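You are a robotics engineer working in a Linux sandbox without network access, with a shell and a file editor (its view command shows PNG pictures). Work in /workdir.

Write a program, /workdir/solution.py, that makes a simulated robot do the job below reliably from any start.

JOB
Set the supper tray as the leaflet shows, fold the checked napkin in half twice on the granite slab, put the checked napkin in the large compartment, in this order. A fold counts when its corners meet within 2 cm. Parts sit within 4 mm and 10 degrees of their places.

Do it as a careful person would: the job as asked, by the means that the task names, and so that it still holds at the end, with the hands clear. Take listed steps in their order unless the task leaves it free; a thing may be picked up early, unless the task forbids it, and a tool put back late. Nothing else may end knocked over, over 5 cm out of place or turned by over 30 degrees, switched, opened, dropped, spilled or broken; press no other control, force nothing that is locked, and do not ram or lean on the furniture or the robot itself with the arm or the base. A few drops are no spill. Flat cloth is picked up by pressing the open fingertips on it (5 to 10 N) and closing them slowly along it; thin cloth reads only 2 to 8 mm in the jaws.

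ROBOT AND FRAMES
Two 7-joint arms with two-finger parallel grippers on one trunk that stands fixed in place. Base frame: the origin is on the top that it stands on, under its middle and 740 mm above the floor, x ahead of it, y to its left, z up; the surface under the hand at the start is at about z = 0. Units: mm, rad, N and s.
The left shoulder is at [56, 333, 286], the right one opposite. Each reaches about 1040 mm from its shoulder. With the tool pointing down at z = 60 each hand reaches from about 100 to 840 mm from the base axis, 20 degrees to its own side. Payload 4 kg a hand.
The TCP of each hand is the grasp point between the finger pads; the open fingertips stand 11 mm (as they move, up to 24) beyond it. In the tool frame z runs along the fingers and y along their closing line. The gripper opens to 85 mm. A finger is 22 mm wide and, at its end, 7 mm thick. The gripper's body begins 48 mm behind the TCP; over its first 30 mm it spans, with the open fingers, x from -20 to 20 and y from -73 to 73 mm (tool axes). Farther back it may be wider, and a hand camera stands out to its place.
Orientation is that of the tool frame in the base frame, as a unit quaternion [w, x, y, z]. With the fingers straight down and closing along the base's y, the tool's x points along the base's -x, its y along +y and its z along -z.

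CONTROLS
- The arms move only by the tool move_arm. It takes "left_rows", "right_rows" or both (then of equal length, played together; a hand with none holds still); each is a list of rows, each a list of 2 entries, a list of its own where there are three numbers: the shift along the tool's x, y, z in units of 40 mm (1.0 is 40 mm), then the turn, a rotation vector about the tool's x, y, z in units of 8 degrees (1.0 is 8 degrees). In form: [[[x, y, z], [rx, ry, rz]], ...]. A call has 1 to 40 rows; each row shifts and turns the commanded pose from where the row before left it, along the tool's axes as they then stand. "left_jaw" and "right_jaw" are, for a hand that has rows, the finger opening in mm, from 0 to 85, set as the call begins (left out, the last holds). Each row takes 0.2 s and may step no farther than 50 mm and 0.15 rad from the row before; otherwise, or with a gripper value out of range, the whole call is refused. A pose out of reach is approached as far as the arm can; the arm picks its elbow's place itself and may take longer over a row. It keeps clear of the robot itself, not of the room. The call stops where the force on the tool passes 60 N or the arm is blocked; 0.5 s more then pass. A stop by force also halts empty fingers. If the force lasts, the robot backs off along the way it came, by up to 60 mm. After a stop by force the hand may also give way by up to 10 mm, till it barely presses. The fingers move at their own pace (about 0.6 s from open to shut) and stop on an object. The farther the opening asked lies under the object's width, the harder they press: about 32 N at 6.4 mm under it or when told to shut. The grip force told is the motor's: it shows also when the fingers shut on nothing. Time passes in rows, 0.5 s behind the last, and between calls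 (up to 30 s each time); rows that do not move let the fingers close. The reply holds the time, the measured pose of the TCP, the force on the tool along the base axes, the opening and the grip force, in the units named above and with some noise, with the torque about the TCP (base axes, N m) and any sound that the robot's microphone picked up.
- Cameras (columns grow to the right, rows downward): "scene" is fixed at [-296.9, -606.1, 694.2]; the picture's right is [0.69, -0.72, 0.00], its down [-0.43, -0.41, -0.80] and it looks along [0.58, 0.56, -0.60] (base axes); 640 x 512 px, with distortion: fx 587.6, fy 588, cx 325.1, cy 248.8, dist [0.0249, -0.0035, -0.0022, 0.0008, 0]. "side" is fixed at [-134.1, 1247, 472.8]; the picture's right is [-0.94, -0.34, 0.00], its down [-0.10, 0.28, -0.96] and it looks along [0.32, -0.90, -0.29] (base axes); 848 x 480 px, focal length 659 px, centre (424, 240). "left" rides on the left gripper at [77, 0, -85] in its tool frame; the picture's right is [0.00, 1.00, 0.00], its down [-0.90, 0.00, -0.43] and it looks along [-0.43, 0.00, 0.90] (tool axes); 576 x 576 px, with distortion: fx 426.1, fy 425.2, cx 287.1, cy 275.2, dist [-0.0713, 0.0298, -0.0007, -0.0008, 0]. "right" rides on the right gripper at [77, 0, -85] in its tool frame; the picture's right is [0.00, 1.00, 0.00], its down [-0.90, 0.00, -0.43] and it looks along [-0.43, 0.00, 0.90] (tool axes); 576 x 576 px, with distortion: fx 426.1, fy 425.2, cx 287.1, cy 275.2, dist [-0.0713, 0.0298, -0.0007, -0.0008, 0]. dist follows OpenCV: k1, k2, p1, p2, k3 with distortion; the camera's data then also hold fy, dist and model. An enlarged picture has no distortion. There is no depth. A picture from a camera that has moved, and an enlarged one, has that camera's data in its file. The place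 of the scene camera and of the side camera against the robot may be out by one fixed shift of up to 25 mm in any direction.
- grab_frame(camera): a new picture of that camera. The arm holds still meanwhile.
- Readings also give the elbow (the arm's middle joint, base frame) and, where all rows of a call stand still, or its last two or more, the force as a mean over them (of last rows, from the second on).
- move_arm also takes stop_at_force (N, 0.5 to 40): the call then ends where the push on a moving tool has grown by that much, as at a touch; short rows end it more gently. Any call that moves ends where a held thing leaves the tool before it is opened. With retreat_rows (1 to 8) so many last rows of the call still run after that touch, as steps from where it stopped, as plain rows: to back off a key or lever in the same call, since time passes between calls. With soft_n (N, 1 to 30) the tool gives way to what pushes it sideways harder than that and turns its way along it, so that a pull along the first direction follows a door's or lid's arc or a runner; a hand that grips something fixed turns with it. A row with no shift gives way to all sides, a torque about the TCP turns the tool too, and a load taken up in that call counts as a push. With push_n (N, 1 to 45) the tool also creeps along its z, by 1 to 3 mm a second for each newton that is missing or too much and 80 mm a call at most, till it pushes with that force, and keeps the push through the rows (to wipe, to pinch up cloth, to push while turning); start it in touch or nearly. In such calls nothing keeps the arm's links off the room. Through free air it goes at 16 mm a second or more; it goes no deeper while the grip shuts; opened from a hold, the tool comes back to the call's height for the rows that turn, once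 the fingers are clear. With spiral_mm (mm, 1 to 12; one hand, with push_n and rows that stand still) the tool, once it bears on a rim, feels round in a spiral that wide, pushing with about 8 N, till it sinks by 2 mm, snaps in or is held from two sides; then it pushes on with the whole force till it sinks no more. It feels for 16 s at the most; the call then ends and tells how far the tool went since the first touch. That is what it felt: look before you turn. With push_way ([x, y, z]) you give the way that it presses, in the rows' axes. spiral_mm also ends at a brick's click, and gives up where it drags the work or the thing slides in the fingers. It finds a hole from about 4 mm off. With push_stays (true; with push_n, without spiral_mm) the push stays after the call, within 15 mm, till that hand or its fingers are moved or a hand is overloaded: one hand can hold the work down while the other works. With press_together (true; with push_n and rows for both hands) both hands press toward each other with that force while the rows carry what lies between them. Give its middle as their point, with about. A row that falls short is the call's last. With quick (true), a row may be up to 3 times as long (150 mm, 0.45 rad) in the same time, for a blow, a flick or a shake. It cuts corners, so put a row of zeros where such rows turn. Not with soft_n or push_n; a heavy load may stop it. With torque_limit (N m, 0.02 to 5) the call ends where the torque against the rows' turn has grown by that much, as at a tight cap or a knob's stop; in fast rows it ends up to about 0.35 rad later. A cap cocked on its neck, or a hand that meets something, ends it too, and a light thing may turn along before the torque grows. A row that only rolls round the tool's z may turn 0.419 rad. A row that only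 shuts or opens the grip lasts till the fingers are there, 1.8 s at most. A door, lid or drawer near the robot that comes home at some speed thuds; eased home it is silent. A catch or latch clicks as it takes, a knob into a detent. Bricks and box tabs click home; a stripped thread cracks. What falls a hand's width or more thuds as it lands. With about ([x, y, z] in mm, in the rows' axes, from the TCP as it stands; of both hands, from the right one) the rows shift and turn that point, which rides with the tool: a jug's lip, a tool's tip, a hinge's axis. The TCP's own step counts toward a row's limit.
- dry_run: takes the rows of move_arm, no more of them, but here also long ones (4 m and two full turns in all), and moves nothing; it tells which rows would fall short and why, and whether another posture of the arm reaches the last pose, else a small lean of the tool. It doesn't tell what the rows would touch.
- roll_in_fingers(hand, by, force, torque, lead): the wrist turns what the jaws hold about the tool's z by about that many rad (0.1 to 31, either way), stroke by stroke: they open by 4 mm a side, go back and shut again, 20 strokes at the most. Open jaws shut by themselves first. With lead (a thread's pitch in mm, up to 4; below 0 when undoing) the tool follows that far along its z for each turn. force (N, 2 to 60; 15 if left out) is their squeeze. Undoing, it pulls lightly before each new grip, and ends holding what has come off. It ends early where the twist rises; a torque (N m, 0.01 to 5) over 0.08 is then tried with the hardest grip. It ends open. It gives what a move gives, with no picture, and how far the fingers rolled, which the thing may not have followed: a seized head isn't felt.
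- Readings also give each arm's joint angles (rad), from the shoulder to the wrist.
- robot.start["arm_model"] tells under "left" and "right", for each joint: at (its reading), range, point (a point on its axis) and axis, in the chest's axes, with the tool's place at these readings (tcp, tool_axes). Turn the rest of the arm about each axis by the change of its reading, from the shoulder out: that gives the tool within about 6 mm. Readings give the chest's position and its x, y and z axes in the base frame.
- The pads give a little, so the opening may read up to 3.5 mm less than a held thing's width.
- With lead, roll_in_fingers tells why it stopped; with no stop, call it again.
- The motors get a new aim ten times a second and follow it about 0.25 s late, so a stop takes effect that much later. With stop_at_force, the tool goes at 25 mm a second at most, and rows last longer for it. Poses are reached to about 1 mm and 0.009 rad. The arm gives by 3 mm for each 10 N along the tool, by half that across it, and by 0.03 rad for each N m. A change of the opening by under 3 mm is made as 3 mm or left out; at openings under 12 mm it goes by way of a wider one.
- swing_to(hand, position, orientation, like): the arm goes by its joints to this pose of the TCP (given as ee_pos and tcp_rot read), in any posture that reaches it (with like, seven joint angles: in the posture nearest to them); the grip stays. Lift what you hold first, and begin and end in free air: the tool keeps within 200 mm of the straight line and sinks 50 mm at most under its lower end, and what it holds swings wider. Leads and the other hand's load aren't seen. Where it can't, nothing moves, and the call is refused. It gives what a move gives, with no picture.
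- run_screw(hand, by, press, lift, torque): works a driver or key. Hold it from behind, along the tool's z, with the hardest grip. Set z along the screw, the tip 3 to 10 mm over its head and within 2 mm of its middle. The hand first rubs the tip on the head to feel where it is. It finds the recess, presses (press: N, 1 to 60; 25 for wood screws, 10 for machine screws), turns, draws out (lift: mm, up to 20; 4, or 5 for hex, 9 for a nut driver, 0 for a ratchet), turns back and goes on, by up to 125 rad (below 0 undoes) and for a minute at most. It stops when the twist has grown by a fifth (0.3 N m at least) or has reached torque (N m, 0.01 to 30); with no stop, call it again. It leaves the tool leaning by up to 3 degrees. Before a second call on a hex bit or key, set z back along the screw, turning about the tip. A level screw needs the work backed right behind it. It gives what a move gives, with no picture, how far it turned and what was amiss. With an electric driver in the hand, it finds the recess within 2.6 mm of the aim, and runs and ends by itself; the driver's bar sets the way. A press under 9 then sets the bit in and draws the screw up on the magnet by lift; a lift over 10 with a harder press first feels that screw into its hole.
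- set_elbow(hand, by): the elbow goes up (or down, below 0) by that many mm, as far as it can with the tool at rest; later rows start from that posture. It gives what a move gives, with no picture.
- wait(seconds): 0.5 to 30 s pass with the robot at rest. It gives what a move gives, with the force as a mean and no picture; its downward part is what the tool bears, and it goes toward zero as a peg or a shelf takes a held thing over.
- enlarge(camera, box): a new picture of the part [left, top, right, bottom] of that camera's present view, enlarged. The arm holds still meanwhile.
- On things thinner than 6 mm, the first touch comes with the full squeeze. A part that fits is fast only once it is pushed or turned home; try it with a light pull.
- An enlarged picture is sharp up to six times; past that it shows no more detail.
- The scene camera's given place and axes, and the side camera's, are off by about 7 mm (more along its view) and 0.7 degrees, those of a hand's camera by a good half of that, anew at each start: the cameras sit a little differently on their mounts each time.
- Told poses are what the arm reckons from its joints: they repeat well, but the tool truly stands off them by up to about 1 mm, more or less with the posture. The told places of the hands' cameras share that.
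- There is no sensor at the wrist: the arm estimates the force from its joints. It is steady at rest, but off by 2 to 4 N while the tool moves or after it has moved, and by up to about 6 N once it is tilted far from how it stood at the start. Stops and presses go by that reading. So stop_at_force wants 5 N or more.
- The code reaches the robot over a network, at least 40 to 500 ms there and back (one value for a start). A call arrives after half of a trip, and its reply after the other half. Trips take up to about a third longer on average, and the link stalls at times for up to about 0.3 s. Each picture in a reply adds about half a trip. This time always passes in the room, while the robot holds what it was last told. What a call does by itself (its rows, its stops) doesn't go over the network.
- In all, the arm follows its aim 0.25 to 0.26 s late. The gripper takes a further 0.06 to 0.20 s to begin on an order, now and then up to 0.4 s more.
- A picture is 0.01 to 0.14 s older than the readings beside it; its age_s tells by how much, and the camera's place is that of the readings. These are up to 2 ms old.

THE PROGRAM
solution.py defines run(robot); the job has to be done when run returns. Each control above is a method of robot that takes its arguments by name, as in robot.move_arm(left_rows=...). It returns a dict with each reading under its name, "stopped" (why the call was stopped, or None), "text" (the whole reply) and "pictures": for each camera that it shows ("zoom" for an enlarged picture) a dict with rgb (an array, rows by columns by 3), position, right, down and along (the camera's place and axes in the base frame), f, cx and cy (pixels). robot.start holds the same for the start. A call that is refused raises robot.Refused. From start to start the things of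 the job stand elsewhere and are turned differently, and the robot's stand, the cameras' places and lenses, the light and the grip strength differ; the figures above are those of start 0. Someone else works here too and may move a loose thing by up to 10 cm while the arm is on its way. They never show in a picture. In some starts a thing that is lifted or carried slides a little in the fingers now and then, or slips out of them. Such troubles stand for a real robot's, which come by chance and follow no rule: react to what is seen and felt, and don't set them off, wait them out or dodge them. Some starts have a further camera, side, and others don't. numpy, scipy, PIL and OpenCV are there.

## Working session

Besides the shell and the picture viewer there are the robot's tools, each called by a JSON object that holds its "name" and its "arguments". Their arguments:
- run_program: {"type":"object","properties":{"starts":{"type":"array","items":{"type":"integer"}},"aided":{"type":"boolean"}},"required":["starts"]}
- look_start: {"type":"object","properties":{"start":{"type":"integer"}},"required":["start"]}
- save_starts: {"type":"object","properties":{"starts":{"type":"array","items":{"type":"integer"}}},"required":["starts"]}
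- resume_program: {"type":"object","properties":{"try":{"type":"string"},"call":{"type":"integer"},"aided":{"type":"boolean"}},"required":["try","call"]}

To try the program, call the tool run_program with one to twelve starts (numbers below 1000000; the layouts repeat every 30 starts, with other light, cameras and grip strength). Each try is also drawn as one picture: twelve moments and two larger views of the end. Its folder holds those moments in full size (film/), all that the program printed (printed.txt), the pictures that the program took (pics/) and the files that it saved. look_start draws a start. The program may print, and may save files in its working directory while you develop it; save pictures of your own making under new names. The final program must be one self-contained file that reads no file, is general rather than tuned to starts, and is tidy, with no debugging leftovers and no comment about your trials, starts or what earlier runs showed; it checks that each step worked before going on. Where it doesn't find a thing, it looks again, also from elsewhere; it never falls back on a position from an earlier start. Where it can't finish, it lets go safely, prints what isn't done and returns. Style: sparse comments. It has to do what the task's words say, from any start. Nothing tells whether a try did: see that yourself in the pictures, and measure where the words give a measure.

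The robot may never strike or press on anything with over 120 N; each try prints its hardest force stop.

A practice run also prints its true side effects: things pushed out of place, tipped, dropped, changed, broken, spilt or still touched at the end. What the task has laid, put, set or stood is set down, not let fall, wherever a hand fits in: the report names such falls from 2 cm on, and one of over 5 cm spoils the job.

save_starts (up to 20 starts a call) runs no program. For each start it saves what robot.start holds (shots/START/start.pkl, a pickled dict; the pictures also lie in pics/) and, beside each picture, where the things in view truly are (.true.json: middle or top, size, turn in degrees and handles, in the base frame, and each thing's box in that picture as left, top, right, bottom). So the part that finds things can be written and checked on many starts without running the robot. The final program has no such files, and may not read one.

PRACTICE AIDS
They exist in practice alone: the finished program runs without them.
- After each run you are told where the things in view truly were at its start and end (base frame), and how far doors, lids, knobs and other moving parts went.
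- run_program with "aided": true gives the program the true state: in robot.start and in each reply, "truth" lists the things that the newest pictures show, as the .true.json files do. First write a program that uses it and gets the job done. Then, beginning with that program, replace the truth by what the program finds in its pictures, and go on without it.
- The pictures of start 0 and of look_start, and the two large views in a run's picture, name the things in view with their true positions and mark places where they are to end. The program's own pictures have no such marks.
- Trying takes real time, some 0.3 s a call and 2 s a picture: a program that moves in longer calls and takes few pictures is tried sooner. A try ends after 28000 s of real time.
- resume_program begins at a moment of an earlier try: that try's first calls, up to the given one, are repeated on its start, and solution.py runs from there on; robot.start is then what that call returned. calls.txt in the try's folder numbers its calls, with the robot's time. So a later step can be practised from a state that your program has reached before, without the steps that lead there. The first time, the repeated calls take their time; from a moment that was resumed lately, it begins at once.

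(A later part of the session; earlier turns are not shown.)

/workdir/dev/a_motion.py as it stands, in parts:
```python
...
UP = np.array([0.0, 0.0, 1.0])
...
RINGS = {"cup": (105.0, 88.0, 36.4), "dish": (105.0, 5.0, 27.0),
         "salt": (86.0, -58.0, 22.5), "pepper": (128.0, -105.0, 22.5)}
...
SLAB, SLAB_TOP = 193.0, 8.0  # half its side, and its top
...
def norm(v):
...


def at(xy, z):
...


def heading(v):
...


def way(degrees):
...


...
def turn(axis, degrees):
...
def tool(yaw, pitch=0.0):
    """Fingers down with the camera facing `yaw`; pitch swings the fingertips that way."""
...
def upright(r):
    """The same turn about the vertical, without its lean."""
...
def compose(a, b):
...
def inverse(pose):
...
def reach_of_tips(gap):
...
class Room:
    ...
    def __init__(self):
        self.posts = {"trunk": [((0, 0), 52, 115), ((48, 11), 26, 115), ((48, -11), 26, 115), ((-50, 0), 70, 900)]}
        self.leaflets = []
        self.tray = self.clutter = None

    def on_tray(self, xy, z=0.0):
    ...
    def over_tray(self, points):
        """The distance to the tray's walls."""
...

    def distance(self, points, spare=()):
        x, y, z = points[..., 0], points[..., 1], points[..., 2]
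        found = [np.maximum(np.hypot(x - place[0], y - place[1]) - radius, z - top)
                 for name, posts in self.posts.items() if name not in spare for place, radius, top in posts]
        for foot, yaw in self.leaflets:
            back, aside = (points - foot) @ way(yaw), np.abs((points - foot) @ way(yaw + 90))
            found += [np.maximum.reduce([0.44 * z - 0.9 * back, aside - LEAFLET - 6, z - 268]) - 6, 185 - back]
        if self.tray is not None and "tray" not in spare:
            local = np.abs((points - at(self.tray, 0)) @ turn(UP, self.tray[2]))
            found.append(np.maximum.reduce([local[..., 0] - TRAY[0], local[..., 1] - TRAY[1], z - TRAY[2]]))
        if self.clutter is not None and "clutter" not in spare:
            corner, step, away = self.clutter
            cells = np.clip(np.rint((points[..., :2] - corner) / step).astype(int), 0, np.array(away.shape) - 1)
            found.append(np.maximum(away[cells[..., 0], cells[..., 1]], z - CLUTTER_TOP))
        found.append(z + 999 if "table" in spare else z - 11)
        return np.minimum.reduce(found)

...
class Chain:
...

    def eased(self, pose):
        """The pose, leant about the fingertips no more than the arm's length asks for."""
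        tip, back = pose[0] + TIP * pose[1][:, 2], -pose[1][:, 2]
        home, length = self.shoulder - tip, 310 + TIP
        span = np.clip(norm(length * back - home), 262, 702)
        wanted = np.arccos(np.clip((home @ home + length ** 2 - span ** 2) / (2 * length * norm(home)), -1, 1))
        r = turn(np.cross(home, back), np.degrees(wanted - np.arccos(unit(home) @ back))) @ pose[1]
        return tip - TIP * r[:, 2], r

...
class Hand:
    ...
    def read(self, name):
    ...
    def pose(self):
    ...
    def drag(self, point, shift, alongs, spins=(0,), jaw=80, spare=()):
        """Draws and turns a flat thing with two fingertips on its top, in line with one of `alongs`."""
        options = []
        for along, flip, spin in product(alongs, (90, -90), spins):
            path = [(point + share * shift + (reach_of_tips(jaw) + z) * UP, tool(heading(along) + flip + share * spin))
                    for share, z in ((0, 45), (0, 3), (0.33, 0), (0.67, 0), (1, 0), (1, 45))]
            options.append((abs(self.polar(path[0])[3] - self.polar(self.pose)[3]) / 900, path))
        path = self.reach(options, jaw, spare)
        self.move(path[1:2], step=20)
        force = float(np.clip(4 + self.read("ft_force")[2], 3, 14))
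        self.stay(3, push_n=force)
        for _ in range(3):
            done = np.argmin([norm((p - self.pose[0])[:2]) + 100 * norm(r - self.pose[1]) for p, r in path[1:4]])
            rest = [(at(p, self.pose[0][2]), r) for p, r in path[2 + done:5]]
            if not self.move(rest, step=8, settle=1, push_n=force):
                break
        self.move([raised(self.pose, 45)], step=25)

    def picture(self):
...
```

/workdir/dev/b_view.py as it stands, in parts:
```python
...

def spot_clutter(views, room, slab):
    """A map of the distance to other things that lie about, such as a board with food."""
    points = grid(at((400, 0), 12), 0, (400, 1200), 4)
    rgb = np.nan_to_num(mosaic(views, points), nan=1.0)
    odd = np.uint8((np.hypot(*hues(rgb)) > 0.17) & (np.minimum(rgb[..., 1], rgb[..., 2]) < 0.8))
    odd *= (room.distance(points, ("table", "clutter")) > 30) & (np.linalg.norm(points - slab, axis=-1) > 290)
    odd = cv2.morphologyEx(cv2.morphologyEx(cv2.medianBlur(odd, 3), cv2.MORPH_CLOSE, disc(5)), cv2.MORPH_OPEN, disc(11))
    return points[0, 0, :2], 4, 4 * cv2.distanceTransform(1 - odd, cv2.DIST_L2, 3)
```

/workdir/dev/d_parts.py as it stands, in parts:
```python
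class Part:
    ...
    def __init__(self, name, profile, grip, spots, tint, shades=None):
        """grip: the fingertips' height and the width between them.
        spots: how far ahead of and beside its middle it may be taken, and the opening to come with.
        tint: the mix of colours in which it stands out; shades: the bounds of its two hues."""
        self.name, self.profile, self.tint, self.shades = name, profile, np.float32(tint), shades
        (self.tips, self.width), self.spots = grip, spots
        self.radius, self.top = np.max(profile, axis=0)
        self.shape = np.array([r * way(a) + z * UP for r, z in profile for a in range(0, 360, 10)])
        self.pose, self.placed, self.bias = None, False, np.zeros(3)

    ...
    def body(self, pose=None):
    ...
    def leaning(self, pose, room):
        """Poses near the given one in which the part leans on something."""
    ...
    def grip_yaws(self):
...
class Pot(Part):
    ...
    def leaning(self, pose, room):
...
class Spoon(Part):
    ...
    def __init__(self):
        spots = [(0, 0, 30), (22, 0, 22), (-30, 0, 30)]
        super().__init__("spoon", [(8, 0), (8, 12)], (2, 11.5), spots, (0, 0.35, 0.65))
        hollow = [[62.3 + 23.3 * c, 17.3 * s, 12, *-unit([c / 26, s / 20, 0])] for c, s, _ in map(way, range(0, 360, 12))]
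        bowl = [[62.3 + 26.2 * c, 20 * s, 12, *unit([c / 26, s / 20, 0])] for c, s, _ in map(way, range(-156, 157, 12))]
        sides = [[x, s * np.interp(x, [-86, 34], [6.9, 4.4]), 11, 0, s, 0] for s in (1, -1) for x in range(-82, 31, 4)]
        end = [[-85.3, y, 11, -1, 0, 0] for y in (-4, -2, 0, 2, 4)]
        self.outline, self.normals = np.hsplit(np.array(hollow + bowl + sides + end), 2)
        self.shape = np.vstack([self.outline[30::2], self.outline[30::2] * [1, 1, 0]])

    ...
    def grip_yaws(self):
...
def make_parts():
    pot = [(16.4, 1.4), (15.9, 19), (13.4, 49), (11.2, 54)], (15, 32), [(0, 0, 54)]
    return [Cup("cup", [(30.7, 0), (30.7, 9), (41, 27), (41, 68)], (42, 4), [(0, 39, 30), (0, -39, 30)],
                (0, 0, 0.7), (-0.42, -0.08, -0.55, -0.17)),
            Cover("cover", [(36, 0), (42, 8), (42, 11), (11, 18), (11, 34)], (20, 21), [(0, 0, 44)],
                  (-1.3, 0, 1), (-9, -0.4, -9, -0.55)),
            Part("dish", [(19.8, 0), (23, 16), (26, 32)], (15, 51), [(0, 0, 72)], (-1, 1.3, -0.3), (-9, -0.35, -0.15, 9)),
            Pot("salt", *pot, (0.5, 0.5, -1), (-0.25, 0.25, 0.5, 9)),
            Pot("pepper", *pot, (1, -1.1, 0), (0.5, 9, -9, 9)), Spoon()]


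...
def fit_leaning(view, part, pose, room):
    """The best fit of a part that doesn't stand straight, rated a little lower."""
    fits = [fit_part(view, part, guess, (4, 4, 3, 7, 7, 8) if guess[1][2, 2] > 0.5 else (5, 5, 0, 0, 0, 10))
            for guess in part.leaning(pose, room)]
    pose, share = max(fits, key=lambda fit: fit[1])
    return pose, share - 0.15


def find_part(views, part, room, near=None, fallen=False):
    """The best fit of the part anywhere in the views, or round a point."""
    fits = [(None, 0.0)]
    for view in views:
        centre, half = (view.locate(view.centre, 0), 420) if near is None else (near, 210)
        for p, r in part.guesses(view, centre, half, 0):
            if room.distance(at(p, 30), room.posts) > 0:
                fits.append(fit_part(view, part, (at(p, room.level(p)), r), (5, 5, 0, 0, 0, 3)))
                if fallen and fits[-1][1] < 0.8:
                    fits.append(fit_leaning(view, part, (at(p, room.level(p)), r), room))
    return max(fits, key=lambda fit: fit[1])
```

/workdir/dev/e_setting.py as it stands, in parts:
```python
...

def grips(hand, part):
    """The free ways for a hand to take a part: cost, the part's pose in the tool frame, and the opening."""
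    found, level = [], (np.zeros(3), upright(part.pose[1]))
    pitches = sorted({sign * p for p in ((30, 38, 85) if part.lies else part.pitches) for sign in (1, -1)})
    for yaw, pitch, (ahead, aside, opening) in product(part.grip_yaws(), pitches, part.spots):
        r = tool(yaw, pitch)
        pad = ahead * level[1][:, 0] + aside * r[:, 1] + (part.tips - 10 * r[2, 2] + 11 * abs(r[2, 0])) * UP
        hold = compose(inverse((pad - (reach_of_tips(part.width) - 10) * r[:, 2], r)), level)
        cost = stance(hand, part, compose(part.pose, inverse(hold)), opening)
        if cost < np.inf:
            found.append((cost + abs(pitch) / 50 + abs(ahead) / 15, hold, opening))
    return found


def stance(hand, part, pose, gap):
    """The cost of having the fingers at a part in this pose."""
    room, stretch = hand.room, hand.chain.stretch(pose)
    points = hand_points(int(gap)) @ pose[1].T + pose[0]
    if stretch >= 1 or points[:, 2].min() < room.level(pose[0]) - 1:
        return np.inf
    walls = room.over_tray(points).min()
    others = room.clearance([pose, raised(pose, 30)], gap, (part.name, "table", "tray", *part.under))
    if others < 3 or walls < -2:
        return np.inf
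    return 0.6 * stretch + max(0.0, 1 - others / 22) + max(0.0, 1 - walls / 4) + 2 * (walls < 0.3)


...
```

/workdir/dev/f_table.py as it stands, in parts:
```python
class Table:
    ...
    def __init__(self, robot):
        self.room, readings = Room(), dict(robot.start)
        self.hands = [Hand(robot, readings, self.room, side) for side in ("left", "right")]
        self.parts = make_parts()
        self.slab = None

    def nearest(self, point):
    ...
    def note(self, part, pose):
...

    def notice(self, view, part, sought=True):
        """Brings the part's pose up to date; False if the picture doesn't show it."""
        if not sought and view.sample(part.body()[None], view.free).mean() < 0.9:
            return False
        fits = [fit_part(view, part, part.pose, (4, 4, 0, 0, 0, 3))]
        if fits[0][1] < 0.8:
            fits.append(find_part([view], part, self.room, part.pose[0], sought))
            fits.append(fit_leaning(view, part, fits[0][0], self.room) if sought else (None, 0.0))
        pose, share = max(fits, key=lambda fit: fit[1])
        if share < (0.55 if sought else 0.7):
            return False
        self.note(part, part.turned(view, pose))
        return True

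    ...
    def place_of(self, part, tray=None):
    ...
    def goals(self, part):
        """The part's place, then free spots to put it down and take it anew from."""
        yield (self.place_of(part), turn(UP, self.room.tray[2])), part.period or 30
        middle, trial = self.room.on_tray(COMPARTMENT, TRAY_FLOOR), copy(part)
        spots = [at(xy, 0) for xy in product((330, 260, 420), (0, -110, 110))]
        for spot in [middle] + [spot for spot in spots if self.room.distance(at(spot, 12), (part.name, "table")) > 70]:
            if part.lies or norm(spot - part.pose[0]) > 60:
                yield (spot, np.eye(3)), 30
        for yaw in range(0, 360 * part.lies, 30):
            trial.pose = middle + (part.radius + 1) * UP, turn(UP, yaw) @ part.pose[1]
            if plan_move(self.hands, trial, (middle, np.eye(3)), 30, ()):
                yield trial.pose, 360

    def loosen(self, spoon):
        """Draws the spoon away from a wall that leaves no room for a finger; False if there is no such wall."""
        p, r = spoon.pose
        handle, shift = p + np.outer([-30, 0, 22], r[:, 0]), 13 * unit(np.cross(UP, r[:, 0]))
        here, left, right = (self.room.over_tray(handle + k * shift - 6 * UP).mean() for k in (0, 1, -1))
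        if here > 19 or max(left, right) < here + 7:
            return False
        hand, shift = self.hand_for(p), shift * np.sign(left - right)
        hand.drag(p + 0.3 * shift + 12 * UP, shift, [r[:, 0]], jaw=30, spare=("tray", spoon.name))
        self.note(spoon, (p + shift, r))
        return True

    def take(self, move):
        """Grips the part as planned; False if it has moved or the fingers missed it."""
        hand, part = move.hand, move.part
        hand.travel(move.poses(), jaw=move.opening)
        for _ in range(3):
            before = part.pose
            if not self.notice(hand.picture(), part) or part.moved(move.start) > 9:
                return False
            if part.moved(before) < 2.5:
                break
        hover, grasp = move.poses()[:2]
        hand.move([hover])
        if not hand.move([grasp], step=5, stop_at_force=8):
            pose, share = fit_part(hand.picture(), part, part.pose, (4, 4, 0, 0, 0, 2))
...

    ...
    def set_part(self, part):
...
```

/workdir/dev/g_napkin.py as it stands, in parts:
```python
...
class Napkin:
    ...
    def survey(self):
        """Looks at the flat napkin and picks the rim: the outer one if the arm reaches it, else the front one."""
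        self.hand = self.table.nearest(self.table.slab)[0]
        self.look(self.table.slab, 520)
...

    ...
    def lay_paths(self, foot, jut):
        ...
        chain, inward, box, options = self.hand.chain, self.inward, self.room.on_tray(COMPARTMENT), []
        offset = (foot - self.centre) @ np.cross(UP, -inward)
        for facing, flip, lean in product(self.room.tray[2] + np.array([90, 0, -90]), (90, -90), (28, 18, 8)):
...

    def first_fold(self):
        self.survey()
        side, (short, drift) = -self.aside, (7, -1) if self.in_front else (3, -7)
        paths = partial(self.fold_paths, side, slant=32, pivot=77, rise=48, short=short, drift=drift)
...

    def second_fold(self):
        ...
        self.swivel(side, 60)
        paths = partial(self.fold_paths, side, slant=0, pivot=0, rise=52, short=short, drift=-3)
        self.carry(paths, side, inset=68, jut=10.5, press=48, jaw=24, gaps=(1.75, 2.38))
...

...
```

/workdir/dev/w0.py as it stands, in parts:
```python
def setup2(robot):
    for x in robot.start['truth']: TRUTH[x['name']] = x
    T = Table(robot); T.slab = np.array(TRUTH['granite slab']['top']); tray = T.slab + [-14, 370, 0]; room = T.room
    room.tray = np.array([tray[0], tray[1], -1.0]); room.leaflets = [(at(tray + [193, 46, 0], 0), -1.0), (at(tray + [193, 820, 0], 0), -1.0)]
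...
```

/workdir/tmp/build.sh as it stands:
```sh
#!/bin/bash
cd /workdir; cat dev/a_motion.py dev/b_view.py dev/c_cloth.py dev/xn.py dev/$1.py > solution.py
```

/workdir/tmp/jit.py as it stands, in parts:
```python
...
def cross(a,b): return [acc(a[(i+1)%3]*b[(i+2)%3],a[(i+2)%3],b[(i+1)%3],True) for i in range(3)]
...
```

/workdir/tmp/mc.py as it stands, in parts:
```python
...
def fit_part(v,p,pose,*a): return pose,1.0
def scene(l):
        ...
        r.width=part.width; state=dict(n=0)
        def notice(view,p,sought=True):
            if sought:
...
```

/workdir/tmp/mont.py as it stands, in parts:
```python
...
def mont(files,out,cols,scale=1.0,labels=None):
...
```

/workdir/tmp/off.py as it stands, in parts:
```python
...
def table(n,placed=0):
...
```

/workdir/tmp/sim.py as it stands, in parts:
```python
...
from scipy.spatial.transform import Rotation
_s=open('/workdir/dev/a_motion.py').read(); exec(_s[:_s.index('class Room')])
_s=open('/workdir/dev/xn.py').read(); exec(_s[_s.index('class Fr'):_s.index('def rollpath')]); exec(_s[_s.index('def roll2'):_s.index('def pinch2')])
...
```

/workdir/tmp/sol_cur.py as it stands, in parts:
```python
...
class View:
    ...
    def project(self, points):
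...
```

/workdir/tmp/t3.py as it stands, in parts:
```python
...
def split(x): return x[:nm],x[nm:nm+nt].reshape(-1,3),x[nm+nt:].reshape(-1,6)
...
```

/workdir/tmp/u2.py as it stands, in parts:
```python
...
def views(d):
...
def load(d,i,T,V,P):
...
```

```bash
cd /workdir; for s in 14865 14890 14984 15086; do echo "== $s"; grep LOC runs/061_start$s/log.txt | grep -v "plan_move" | awk '/INJECT (spoon|salt|pepper)/{p=1} /tray done/{p=0} p' | cut -c5-170 | head -34; done
```

```text
== 14865
INJECT spoon 19 28 [-60.4  10.7  62.4] 0.0
put spoon False #148
take spoon (False, 30.4, array([-4.9, -0. ,  9.4])) #152
take spoon (False, 30.0, array([-0.4,  1.4,  0. ])) #156
use  ('right', array([357.2, 129.6,  -0.7]), array([-0.7,  0.5,  0. ,  0.1, -0. ,  0. ])) #166
take spoon (False, 30.4, array([-6.4, -0. , 10.2])) #168
take spoon (False, 30.4, array([-0.2, -1. ,  0. ])) #176
take spoon (False, 29.6, array([-6.1,  0.7, 10.4])) #182
take spoon (False, 30.4, array([0.1, 1.5, 1.8])) #186
take spoon (False, 30.4, array([-6.7, -0.2,  9.8])) #192
take spoon (False, 30.4, array([-0.3, -1. ,  0. ])) #200
take spoon (False, 30.4, array([-5.9,  0.2, 10.3])) #208
FAILED the spoon doesn't sit in its place
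sits cover (True, 'off', array([ 1.5, -0. ]), 'true', (array([0.6, 0.4, 0. ]), 0, -88.0)) #210
sits dish (True, 'off', array([0.1, 0.7]), 'true', (array([-0.1,  0.8,  0. ]), 0, -64.0)) #212
sits salt (True, 'off', array([-0.7, -1.3]), 'true', (array([-1. , -0.5,  0. ]), 0, 28.0)) #214
sits pepper (True, 'off', array([-0.2,  1.3]), 'true', (array([0.9, 0.2, 0. ]), 0, -91.0)) #216
== 14890
INJECT salt 34 39 [62.5 -9.4 87. ] 0.0
put salt False #128
notice salt ax [40. -1. 92.] err [ 0.6 -0.7  3.7] #130
notice salt ax [40. -1. 92.] err [ 0.7 -0.8  3.7] #132
notice salt ax [40. -1. 92.] err [ 0.8 -1.   3.7] #134
notice salt ax [40. -1. 92.] err [ 0.6 -1.   3.7] #136
notice salt ax [40. -1. 92.] err [ 0.5 -0.9  3.7] #138
notice salt ax [40. -1. 92.] err [ 0.6 -0.9  3.7] #140
notice salt ax [40. -1. 92.] err [ 0.8 -0.8  3.7] #142
notice salt ax [40. -1. 92.] err [ 0.6 -0.7  3.7] #144
notice salt ax [40. -1. 92.] err [ 0.7 -0.8  3.7] #146
FAILED no way to take the salt to its place
sits pepper (True, 'off', array([-1.7, -0.1]), 'true', (array([-1.1,  0.2,  0. ]), 0, -92.0)) #163
INJECT spoon 33 40 [-51.3 -33.5  89.1] 0.0
put spoon False #182
notice salt ax [39. -3. 92.] err [ 1.1 -1.4  3.7] #184
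see_tray  [0. 0. 0.] #192
sits spoon (True, 'off', array([-0.1, -0.8]), 'true', (array([ 0.9, -1.1,  0. ]), 0, -92.0)) #198
sits cover (True, 'off', array([ 0.2, -0.2]), 'true', (array([-0.5,  0.6,  0. ]), 0, -60.0)) #200
sits dish (True, 'off', array([ 1., -1.]), 'true', (array([ 0.9, -0.2,  0. ]), 0, -107.0)) #202
sits salt (False, 'off', array([-29.4,  69.7]), 'true', (array([-20. ,  69.5,  -2. ]), 25, 153.0)) #204
notice salt ax [40. -2. 92.] err [ 0.6 -1.1  3.7] #206
notice salt ax [40. -1. 92.] err [ 0.6 -1.1  3.7] #208
notice salt ax [40. -1. 92.] err [ 0.6 -0.8  3.7] #210
notice salt ax [40. -1. 92.] err [ 0.5 -1.   3.7] #212
notice salt ax [40. -1. 92.] err [ 0.7 -1.   3.7] #214
notice salt ax [40. -1. 92.] err [ 0.7 -1.   3.7] #216
notice salt ax [40. -1. 92.] err [ 0.6 -1.1  3.7] #218
notice salt ax [40. -2. 92.] err [ 0.5 -1.1  3.7] #220
notice salt ax [40. -1. 92.] err [ 0.7 -1.   3.7] #222
notice salt ax [40. -1. 92.] err [ 0.5 -0.9  3.7] #224
FAILED no way to take the salt to its place
== 14984
INJECT pepper 13 40 [ 94.2 318.4  67.6] 0.0
put pepper False #177
notice pepper ax [61. 79. -5.] err [1.9 2.1 0.3] #179
notice pepper ax [62. 79. -5.] err [1.7 1.2 0.3] #181
see_tray  [0. 0. 0.] #187
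put pepper False #191
notice pepper ax [ 78. -62.  -5.] err [ 2.7 -3.2  1.8] #193
notice pepper ax [ 78. -62.  -5.] err [ 2.7 -3.   1.8] #195
notice pepper ax [ 78. -62.  -5.] err [ 2.7 -3.   1.8] #197
notice pepper ax [ 78. -62.  -5.] err [ 2.6 -3.3  1.8] #199
notice pepper ax [ 78. -62.  -5.] err [ 2.6 -3.2  1.8] #201
notice pepper ax [ 78. -62.  -5.] err [ 2.5 -3.1  1.8] #203
notice pepper ax [ 78. -62.  -5.] err [ 2.5 -3.   1.8] #205
notice pepper ax [ 78. -62.  -5.] err [ 2.7 -2.9  1.8] #207
FAILED no way to take the pepper to its place
== 15086
INJECT salt 24 40 [ 17.2 173.1  70.2] 0.0
put salt False #139
notice salt ax [-48. -88.  -5.] err [-2.2 -2.3  0.3] #141
notice salt ax [-49. -87.  -5.] err [-2.3 -2.1  0.3] #146
put salt False #156
sits salt (True, 'off', array([ 2.2, -0.8]), 'true', (array([1. , 0.5, 0. ]), 0, -90.0)) #176
notice pepper ax [-90. -43.  -5.] err [-4.2 -1.7  0.3] #178
notice pepper ax [-90. -43.  -5.] err [-2.3 -0.2  0.3] #183
sits pepper (False, 'off', array([-1.1, -0.2]), 'true', (array([13.9, -8.8, -3. ]), 71, -6.0)) #198
notice pepper ax [-100.   -1.   -5.] err [ -48.4 -214.5  -14.7] #202
take pepper (False, 54.4, array([ -17.5, -214.2,   13.9])) #206
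notice pepper ax [ 89. -46.  -5.] err [ 2.6  5.1 -8.7] #208
notice pepper ax [ 83. -55.  -5.] err [ 1.3 -1.  -8.7] #210
notice pepper ax [ 83. -56.  -5.] err [ 0.8 -0.8 -8.7] #212
notice pepper ax [ 83. -56.  -5.] err [ 1.  -0.7 -8.7] #214
notice pepper ax [ 83. -56.  -5.] err [ 0.8 -0.9 -8.7] #216
notice pepper ax [ 83. -56.  -5.] err [ 1.1 -1.  -8.7] #218
notice pepper ax [ 83. -56.  -5.] err [ 1.1 -1.  -8.7] #220
notice pepper ax [ 83. -56.  -5.] err [ 1.1 -0.8 -8.7] #222
FAILED no way to take the pepper to its place
```

```bash
cd /workdir/tmp; cat > v5.py <<'E'
from u2 import *
from mont import mont
ims=[];lb=[]
for a in sys.argv[3:]:
    s,*ks=a.split(':'); d=glob.glob('/workdir/runs/%s_start%s'%(sys.argv[1],s))[0]; V,P=views(d)
    lo,hi=int(ks[0]),int(ks[1])
    for v,p in zip(V,P):
        if lo<=v['call']<=hi: ims.append(cv2.convertScaleAbs(cv2.imread(p),alpha=1.2)); lb.append('%s %d %s'%(s[-3:],v['call'],v['tag']))
mont(ims[:24],'/workdir/tmp/m1.png',int(sys.argv[2]),2.6/int(sys.argv[2]),lb[:24])
E
python v5.py 061 5 14865:148:168 14890:128:131 14984:177:215 15086:195:209
```

```text
(no output)
```

View /workdir/tmp/m1.png

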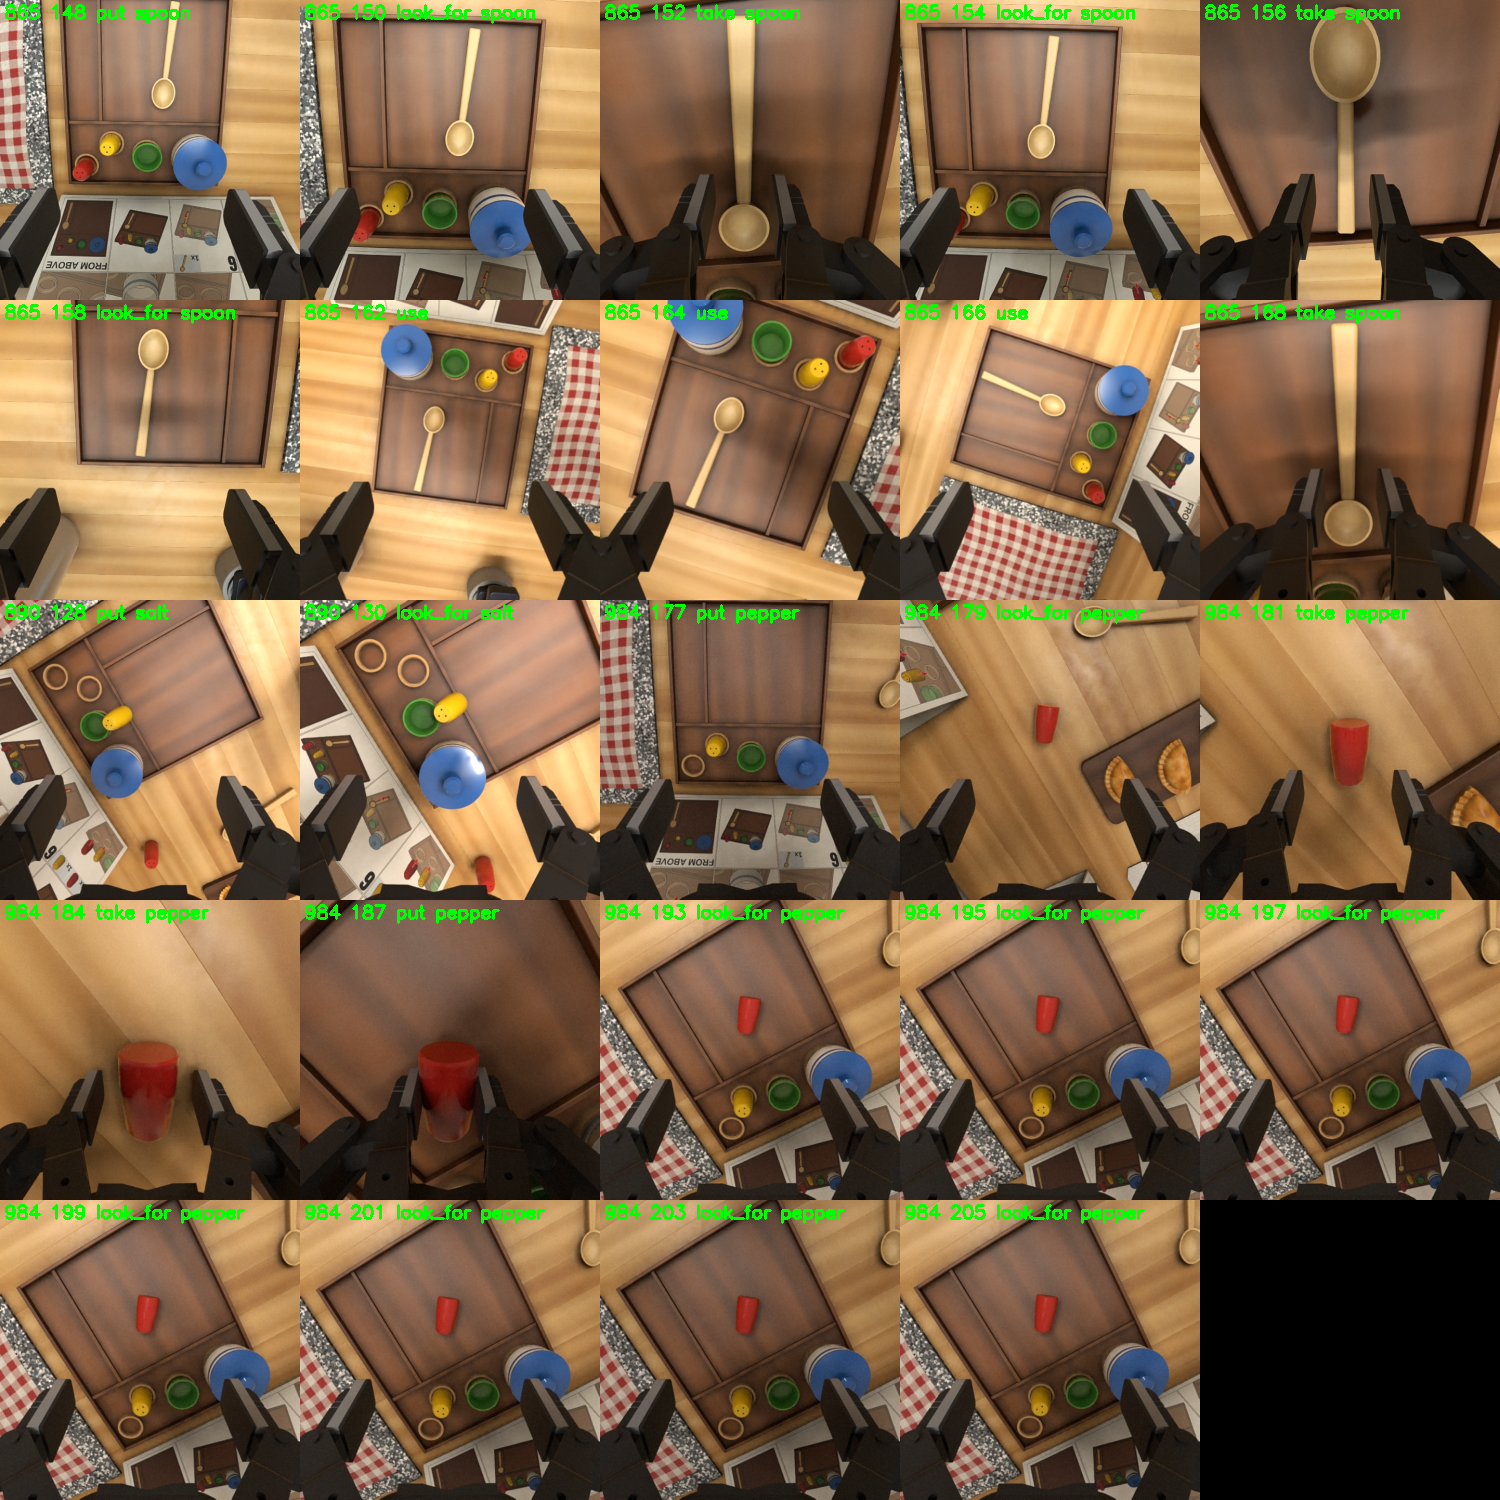

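```bash
cd /workdir/tmp; grep -h "right_jaw': 0.0\|left_jaw': 0.0" ../runs/061_*/log.txt | grep -o "gap [0-9.]*" | awk '{printf "%d\n",$2+0.5}' | sort -n | uniq -c | tr '\n' ';'; cat > v6.py <<'E'
from u2 import *
from mont import mont
ims=[];lb=[]
for d in sorted(glob.glob('/workdir/runs/061_*')):
    n=int(d.split('start')[1]); T=table(n); V,P=views(d); part=T.parts[5]; out=[]
    for i,x in enumerate(V):
        t=x['truth'].get('beech soup spoon')
        if x['tag'] in('take spoon','look_for spoon','sits spoon') and t and t['tilt']<2 and t['foot_top_z'][0]<7:
            H,v=load(d,i,T,V,P); pose=(S.at(t['centre'],t['foot_top_z'][0]),S.turn(S.UP,t['yaw']+90))
            f,s=S.fit_part(v,part,pose,(4,4,0,0,0,3)); f2,s2=S.fit_part(v,part,pose,(4,4,3,7,7,8))
            out.append('%s%s %.2f/%.2f(%+.0f)'%(x['tag'][0],'T' if pose[0][2]>3 else '',s,s2,f2[0][2]-pose[0][2]))
            if n==14865 and x['call'] in(150,152,156):
                px=v.project(f[0]+part.outline@f[1].T); im=cv2.resize(v.rgb[...,::-1],None,fx=2,fy=2,interpolation=cv2.INTER_CUBIC)
                for p in px: cv2.circle(im,tuple(((p+.5)*2-.5).round().astype(int)),1,(0,255,0),-1)
                c=int(px[:,0].mean()*2); ims.append(np.ascontiguousarray(im[:1000,c-200:c+200])); lb.append('%.2f'%s)
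    print(n,' '.join(out[:12]))
mont(ims,'/workdir/tmp/m1.png',3,1,lb)
E
python v6.py
```

```text
     31 0;     25 2;     12 3;     10 5;      6 6;      4 7;      1 8;     13 12;      4 13;     17 22;      1 23;      2 30;     17 31;     14 32;      1 50;     12 51;      7 52;14769 l 0.96/1.00(-1) t 0.87/0.78(-1) t 0.75/0.87(+3) sT 1.00/1.00(+1)
14802 l 0.98/1.00(-1) t 0.91/0.94(-1) t 0.83/0.78(-0) lT 1.00/1.00(+1) tT 0.93/0.91(-0) lT 1.00/1.00(+1) tT 0.62/0.98(+7) tT 0.61/1.00(+7) tT 0.77/0.85(+5) sT 1.00/1.00(+1)
14843 l 0.96/0.99(-1) t 0.98/0.99(-0) t 0.86/0.81(+0) sT 1.00/1.00(+1)
14865 l 0.93/0.98(-2) t 0.94/0.94(-0) t 0.87/0.84(+1) lT 1.00/1.00(+1) tT 0.64/0.79(+4) lT 1.00/1.00(+1) tT 0.82/0.97(+2) lT 1.00/1.00(+1) tT 0.64/0.83(+4) lT 1.00/1.00(+1) tT 0.90/0.99(+1) lT 1.00/1.00(+1)
14890 l 0.91/1.00(-2) t 0.94/0.97(+1) t 0.84/0.93(+3) lT 1.00/1.00(+0) tT 0.82/0.88(+2) tT 0.65/0.91(+5) sT 1.00/1.00(+1)
14930 l 0.91/0.98(-2) t 0.81/0.81(-1) t 0.85/0.85(+0) sT 1.00/1.00(+1)
14947 l 0.96/1.00(-2) t 0.81/0.90(+1) t 0.76/0.88(+4) sT 1.00/1.00(+1)
14984 
15022 l 1.00/1.00(-1) t 0.83/0.89(+1) t 0.79/0.83(+0) sT 1.00/1.00(+1)
15048 l 0.96/0.97(-1) t 0.85/0.88(+1) t 0.93/0.90(-0) sT 1.00/1.00(+1)
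15086 
15107 l 0.99/1.00(-1) t 0.26/0.41(+2) l 1.00/1.00(-0) t 0.80/0.89(+1) t 0.67/0.85(+1) lT 1.00/1.00(+1) tT 0.74/0.91(+2) tT 0.68/0.82(+1) tT 0.60/0.87(+4) sT 1.00/1.00(+1)
```

View /workdir/tmp/m1.png

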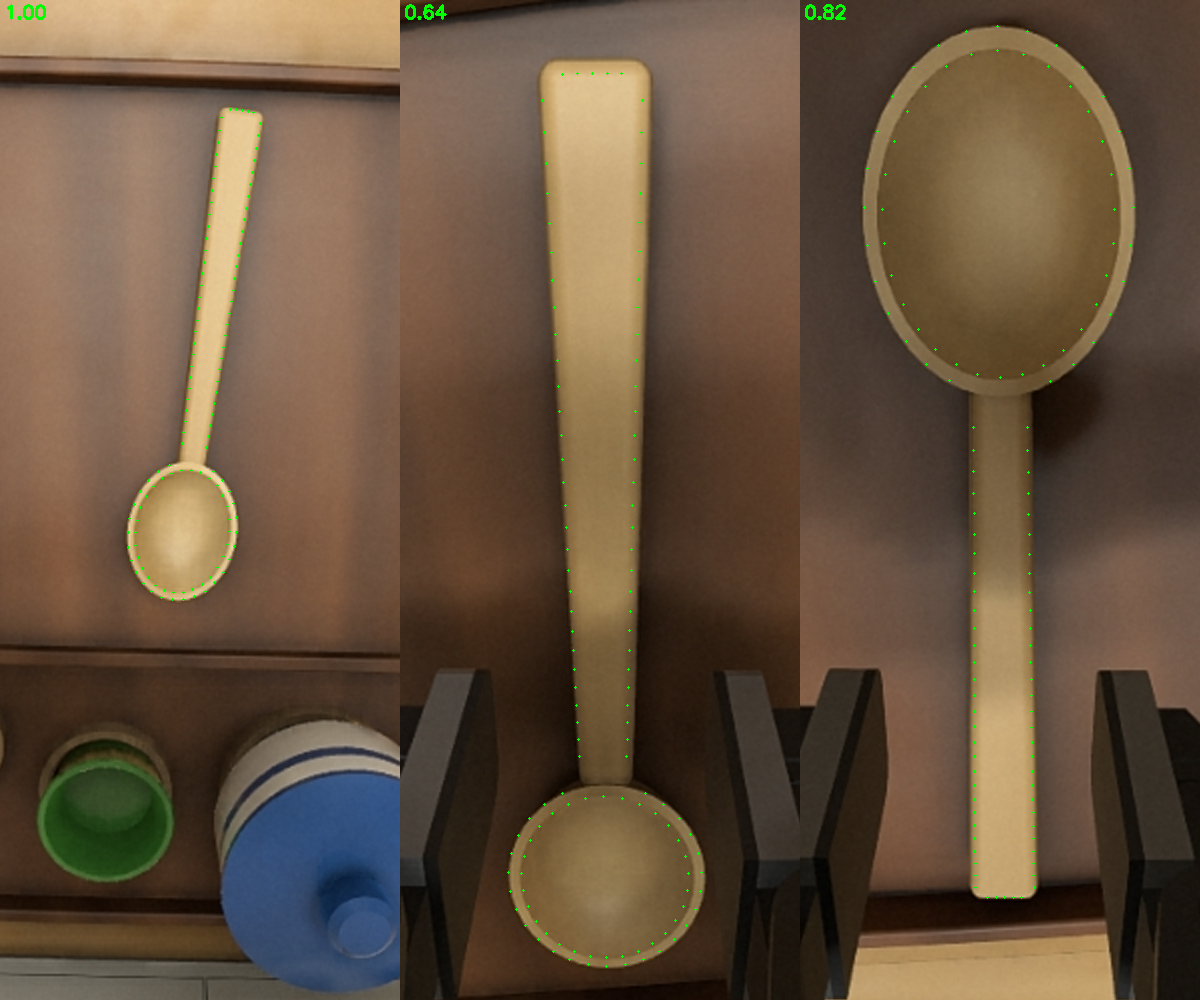

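```bash
cd /workdir; python - <<'E'
def sub(f,a,b,n=1):
    s=open('dev/'+f).read(); assert s.count(a)>=1,(f,a); open('dev/'+f,'w').write(s.replace(a,b) if n==0 else s.replace(a,b,n))
sub('d_parts.py','[6.9, 4.4]','[7.3, 4.7]')
sub('a_motion.py','''        self.tray = self.clutter = None
''','''        self.tray = self.slab = self.clutter = None
''')
sub('a_motion.py','''    def distance(self, points, spare=()):''','''    def uneven(self, points):
        """Whether a wall or a ring lies under any of the points."""
        flat = points * [1, 1, 0]
        rings = [np.linalg.norm(flat - self.on_tray(ring), axis=1) - ring[2] for ring in RINGS.values()]
        return np.min([self.over_tray(flat), *rings]) < 3

    def distance(self, points, spare=()):''')
sub('a_motion.py','''            path = [(point + share * shift + (reach_of_tips(jaw) + z) * UP, tool(heading(along) + flip + share * spin))
                    for share, z in ((0, 45), (0, 3), (0.33, 0), (0.67, 0), (1, 0), (1, 45))]
''','''            path = [(point + share * shift + (reach_of_tips(jaw) + z) * UP, tool(heading(along) + flip + share * spin))
                    for share, z in ((0, 45), (0, 3), (0.33, 0), (0.67, 0), (1, 0), (1, 45))]
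            path = [self.chain.eased(pose, 280) for pose in path] if jaw < 20 else path
''')
sub('a_motion.py','def eased(self, pose):','def eased(self, pose, least=262):')
sub('a_motion.py','home), 262, 702)','home), least, 702)')
sub('f_table.py','jaw=30, spare','jaw=14, spare')
sub('d_parts.py','''            for guess in part.leaning(pose, room)]
    pose, share = max(fits, key=lambda fit: fit[1])
''','''            for guess in part.leaning(pose, room)]
    fits = [fit for fit in fits if fit[0][1][2, 2] < 0.5 or room.uneven(part.body(fit[0]))]
    pose, share = max(fits + [(None, 0.0)], key=lambda fit: fit[1])
''')
sub('d_parts.py','if room.distance(at(p, 30), room.posts) > 0:','if room.distance(at(p, 30), room.posts) > 0 and np.abs(p - room.slab).max() > SLAB - 10:')
sub('f_table.py','''        self.slab = None
''','')
sub('f_table.py','self.slab','room.slab',0)
sub('f_table.py','spot_clutter(views, room, room.slab)','spot_clutter(views, room)')
sub('b_view.py','def spot_clutter(views, room, slab):','def spot_clutter(views, room):')
sub('b_view.py','np.linalg.norm(points - slab, axis=-1)','np.linalg.norm(points - room.slab, axis=-1)')
sub('g_napkin.py','self.table.slab','self.room.slab',0)
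sub('f_table.py','def notice(self, view, part, sought=True):','def notice(self, view, part, sought=True, enough=0.8):')
sub('f_table.py','if fits[0][1] < 0.8:','if fits[0][1] < enough:')
sub('f_table.py','self.notice(hand.picture(), part) or','self.notice(hand.picture(), part, enough=0.6) or')
# grips
sub('d_parts.py','spots: how far ahead of and beside its middle it may be taken, and the opening to come with.','spots: how far ahead of, beside and above that it may be taken, and the opening to come with.')
sub('d_parts.py','[(0, 0, 30), (22, 0, 22), (-30, 0, 30)]','[(0, 0, 0, 30), (22, 0, 0, 22), (-30, 0, 0, 30)]')
sub('d_parts.py','(15, 32), [(0, 0, 54)]','(15, 31), [(0, 0, 0, 54), (0, 0, 18, 42)]')
sub('d_parts.py','[(0, 39, 30), (0, -39, 30)]','[(0, 39, 0, 30), (0, -39, 0, 30)]')
sub('d_parts.py','[(0, 0, 44)]','[(0, 0, 0, 44)]')
sub('d_parts.py','[(0, 0, 72)]','[(0, 0, 0, 72)]')
s=open('dev/e_setting.py').read(); a=s.index('def grips('); b=s.index('def stance(')
s=s[:a]+'''def grips(hand, part):
    """The free ways for a hand to take a part: cost, the part's pose in the tool frame, and the opening."""
    found, level = [], (np.zeros(3), upright(part.pose[1]))
    pitches, depths = ((30, 38, 48, 60, 85), (10, 3)) if part.lies else (part.pitches, (10,))
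    pitches = sorted({sign * pitch for pitch in pitches for sign in (1, -1)})
    for yaw, pitch, (ahead, aside, above, opening), deep in product(part.grip_yaws(), pitches, part.spots, depths):
        r = tool(yaw, pitch)
        pad = ahead * level[1][:, 0] + aside * r[:, 1] + (part.tips + above - 10 * r[2, 2] + 11 * abs(r[2, 0])) * UP
        hold = compose(inverse((pad - (reach_of_tips(part.width) - deep) * r[:, 2], r)), level)
        cost = stance(hand, part, compose(part.pose, inverse(hold)), opening)
        if cost < np.inf:
            lean = abs(abs(pitch) - 45 * part.lies)
            found.append((cost + lean / 50 + (abs(ahead) + 2 * above + 20 - 2 * deep) / 15, hold, opening))
    return found


'''+s[b:]
open('dev/e_setting.py','w').write(s)
sub('f_table.py','''        yield (self.place_of(part), turn(UP, self.room.tray[2])), part.period or 30
''','''        if not part.lies:
            yield (self.place_of(part), turn(UP, self.room.tray[2])), part.period or 30
''')
sub('g_napkin.py','(7, -1) if self.in_front','(9, -1) if self.in_front')
sub('g_napkin.py','short=short, drift=-3)','short=short, drift=1.5)')
E
sed -i 's/T\.slab=/T.slab=T.room.slab=/' tmp/off.py tmp/mc.py; sed -i 's/T\.slab = /T.slab = T.room.slab = /' dev/w0.py; sed -i 's/def notice(view,p,sought=True)/def notice(view,p,sought=True,**k)/' tmp/mc.py; cd tmp; python v6.py; cat > mc3.py <<'E'
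__name__='x'; exec(open('/workdir/tmp/mc.py').read())
for seed in range(int(sys.argv[1]),int(sys.argv[2])):
    l=seed%30; rng=np.random.default_rng(seed); r,T,th=scene(l); room=T.room
    T.see_tray=lambda v,s:room.tray; T.sits=lambda *a:True; T.notice=lambda *a,**k:True
    k=3+seed//30%2
    for p in T.parts[:k]: T.note(p,(T.place_of(p),np.eye(3))); p.placed=True
    part=T.parts[k]; r.width=part.width
    while True:
        p=room.on_tray((rng.uniform(-60,160),rng.uniform(-140,330))); p[2]=room.level(p)
        pose=(p+17*UP,turn(way(rng.uniform(0,360)),93))
        B=part.body(pose)
        if room.distance(B,(part.name,'table','tray')).min()>1 and room.over_tray(B).min()>0: break
    T.note(part,pose); t=time.time(); moves=[]; f=T.put; T.put=lambda m:(moves.append((m.hand.side[0],int(m.hold[1][2,2]*100),m.goal[0].round().astype(int).tolist())),f(m))[1]
    n=[0]; lf=T.look_for
    def look(p):
        n[0]+=1
        if n[0]>len(moves)+1: raise RuntimeError('stuck')
        lf(p)
    T.look_for=look
    try: T.set_part(part); res='ok'
    except (Trouble,RuntimeError) as e: res='FAIL %s'%e
    print(seed,part.name,pose[0]-at(room.tray,0),round(heading(pose[1][:,2])),res,moves,'%.1f %.0fs'%(r.worst,time.time()-t),flush=True)
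E
export OMP_NUM_THREADS=1; (timeout 170 python mc3.py 0 30 > mc2a.txt 2>&1 &) ; timeout 170 python mc3.py 30 60 > mc2b.txt 2>&1; cat mc2a.txt mc2b.txt
```

```text
14769 l 0.90/0.95(-2) t 0.95/0.95(-1) t 0.93/0.91(+0) sT 1.00/1.00(+1)
14802 l 0.76/0.78(-1) t 0.98/0.98(-1) t 0.93/0.78(-5) lT 1.00/1.00(+1) tT 0.95/0.92(-0) lT 1.00/1.00(+1) tT 0.99/0.99(+3) tT 1.00/1.00(+3) tT 0.92/0.92(+2) sT 1.00/1.00(+1)
14843 l 0.73/0.76(-1) t 1.00/1.00(-1) t 0.94/0.77(-5) sT 1.00/1.00(+1)
14865 l 0.72/0.76(-2) t 0.99/0.99(-1) t 1.00/0.85(-4) lT 1.00/1.00(+1) tT 0.95/0.95(+2) lT 1.00/1.00(+1) tT 0.88/0.99(+1) lT 1.00/1.00(+1) tT 0.95/0.95(+2) lT 1.00/1.00(+0) tT 0.93/1.00(+1) lT 1.00/1.00(+1)
14890 l 0.72/0.76(-2) t 0.99/0.99(+0) t 0.93/0.93(+0) lT 1.00/1.00(+0) tT 1.00/1.00(+1) tT 0.96/0.96(+2) sT 1.00/1.00(+1)
14930 l 0.72/0.79(-2) t 0.92/0.92(-1) t 0.96/0.96(+0) sT 1.00/1.00(+1)
14947 l 0.77/0.83(-2) t 0.95/0.95(+1) t 0.92/0.90(+1) sT 1.00/1.00(+1)
14984 
15022 l 0.90/0.98(-1) t 0.89/0.91(-1) t 0.93/0.86(-0) sT 1.00/1.00(+1)
15048 l 0.76/0.77(-1) t 0.84/0.95(-0) t 0.96/0.90(-3) sT 1.00/1.00(+1)
15086 
15107 l 0.79/0.80(-1) t 0.41/0.41(+1) l 1.00/1.00(-1) t 0.81/0.89(+0) t 0.72/0.84(+1) lT 1.00/1.00(+0) tT 0.92/0.98(+1) tT 1.00/1.00(+1) tT 0.95/0.96(+2) sT 1.00/1.00(+1)
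0 salt [-52.1 243.2  17. ] -121 ok [('r', -66, [302, 162, 23]), ('l', -78, [302, 162, 6]), ('l', -100, [442, 71, 6])] 1.0 111s
1 salt [ 57.9 305.8  17. ] -38 ok [('r', -8, [302, -404, 23]), ('l', -78, [302, -404, 6]), ('r', -96, [442, -495, 6])] 0.9 36s
2 salt [-2.4  0.3 23. ] -157 ok [('r', -78, [302, 233, 6]), ('l', -96, [442, 142, 6])] 1.1 4s
30 pepper [-7.  61.8 23. ] -57 ok [('l', -8, [302, 162, 23]), ('r', -66, [330, -110, 0]), ('l', -100, [483, 23, 6])] 0.9 57s
31 pepper [ 136.8 -110.6   23. ] 152 ok [('r', -8, [302, -404, 23]), ('r', -78, [302, -404, 6]), ('r', -96, [483, -543, 6])] 0.9 13s
32 pepper [ 77.3 287.8  17. ] 57 ok [('l', -66, [302, 233, 6]), ('r', -100, [483, 94, 6])] 1.1 4s
33 pepper [-34.8  21.7  23. ] -84 ok [('r', -78, [302, -191, 6]), ('r', -100, [483, -330, 6])] 0.7 3s
34 pepper [-54.4 270.9  17. ] -3 ok [('r', -49, [260, 0, 0]), ('r', -100, [483, -330, 6])] 0.5 32s
35 pepper [15.7 75.2 23. ] -113 ok [('l', -49, [302, -191, 6]), ('r', -100, [483, -330, 6])] 0.8 3s
36 pepper [-19.4  47.5  23. ] -128 ok [('r', -86, [302, -404, 6]), ('r', -96, [483, -543, 6])] 0.9 2s
37 pepper [-17.7  -6.9  23. ] 164 ok [('r', -50, [337, 268, 6]), ('l', -100, [518, 129, 6])] 0.8 2s
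38 pepper [ 84.8 296.9  17. ] -76 ok [('l', -66, [302, 233, 6]), ('l', -96, [483, 94, 6])] 1.0 2s
39 pepper [ 90.4 217.8  17. ] 147 ok [('r', -78, [302, -404, 6]), ('r', -96, [483, -543, 6])] 0.8 3s
40 pepper [  9.5 -40.9  23. ] -171 ok [('r', -66, [302, 233, 6]), ('l', -96, [483, 94, 6])] 0.6 3s
41 pepper [126.4 256.9  17. ] 36 ok [('l', -8, [302, 162, 23]), ('l', -66, [302, 162, 6]), ('l', -100, [483, 23, 6])] 1.3 7s
42 pepper [ 91.7 -97.4  23. ] -99 ok [('r', -78, [302, -191, 6]), ('r', -100, [483, -330, 6])] 0.3 3s
```

```bash
cd /workdir; sed -i 's/\[7.3, 4.7\]/[7.1, 4.55]/' dev/d_parts.py; python - <<'E'
def sub(f,a,b,n=1):
    s=open('dev/'+f).read(); assert s.count(a)>=1,(f,a); open('dev/'+f,'w').write(s.replace(a,b) if n==0 else s.replace(a,b,n))
sub('g_napkin.py','offset = (foot - self.centre) @ np.cross(UP, -inward)','offset = 0.45 * (foot - self.centre) @ np.cross(UP, -inward)')
E
(cd tmp; python v6.py | cut -c1-170); python tmp/tagm.py 061 6 260 two,end
```

```text
14769 l 0.95/0.98(-2) t 0.94/0.94(-1) t 0.74/0.91(+0) sT 1.00/1.00(+1)
14802 l 0.84/0.88(-1) t 0.93/0.97(-1) t 0.93/0.91(-1) lT 1.00/1.00(+1) tT 0.95/0.92(+0) lT 1.00/1.00(+1) tT 0.99/0.99(+5) tT 0.90/1.00(+6) tT 0.77/0.90(+3) sT 1.00/1.00(+
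14843 l 0.79/0.85(-1) t 1.00/1.00(-1) t 0.94/0.74(-4) sT 1.00/1.00(+1)
14865 l 0.74/0.88(-2) t 0.99/0.99(-0) t 0.99/0.99(+0) lT 1.00/1.00(+1) tT 0.82/0.95(+3) lT 1.00/1.00(+1) tT 0.86/0.99(+2) lT 1.00/1.00(+1) tT 0.86/0.92(+3) lT 1.00/1.00(+
14890 l 0.77/0.85(-2) t 0.99/0.99(+1) t 0.94/0.94(+1) lT 1.00/1.00(+0) tT 0.90/0.98(+2) tT 0.75/0.94(+3) sT 1.00/1.00(+1)
14930 l 0.79/0.83(-2) t 0.92/0.90(-1) t 0.94/0.96(+0) sT 1.00/1.00(+1)
14947 l 0.93/0.99(-2) t 0.93/0.95(+1) t 0.80/0.88(+3) sT 1.00/1.00(+1)
14984 
15022 l 1.00/1.00(-1) t 0.90/0.91(-1) t 0.83/0.83(-0) sT 1.00/1.00(+1)
15048 l 0.80/0.82(-1) t 0.91/0.93(+0) t 0.97/0.86(-2) sT 1.00/1.00(+1)
15086 
15107 l 0.85/0.92(-1) t 0.41/0.41(+1) l 1.00/1.00(-1) t 0.81/0.90(+0) t 0.69/0.86(+1) lT 1.00/1.00(+0) tT 0.92/0.98(+1) tT 1.00/1.00(+2) tT 0.74/0.94(+3) sT 1.00/1.00(+1)
```

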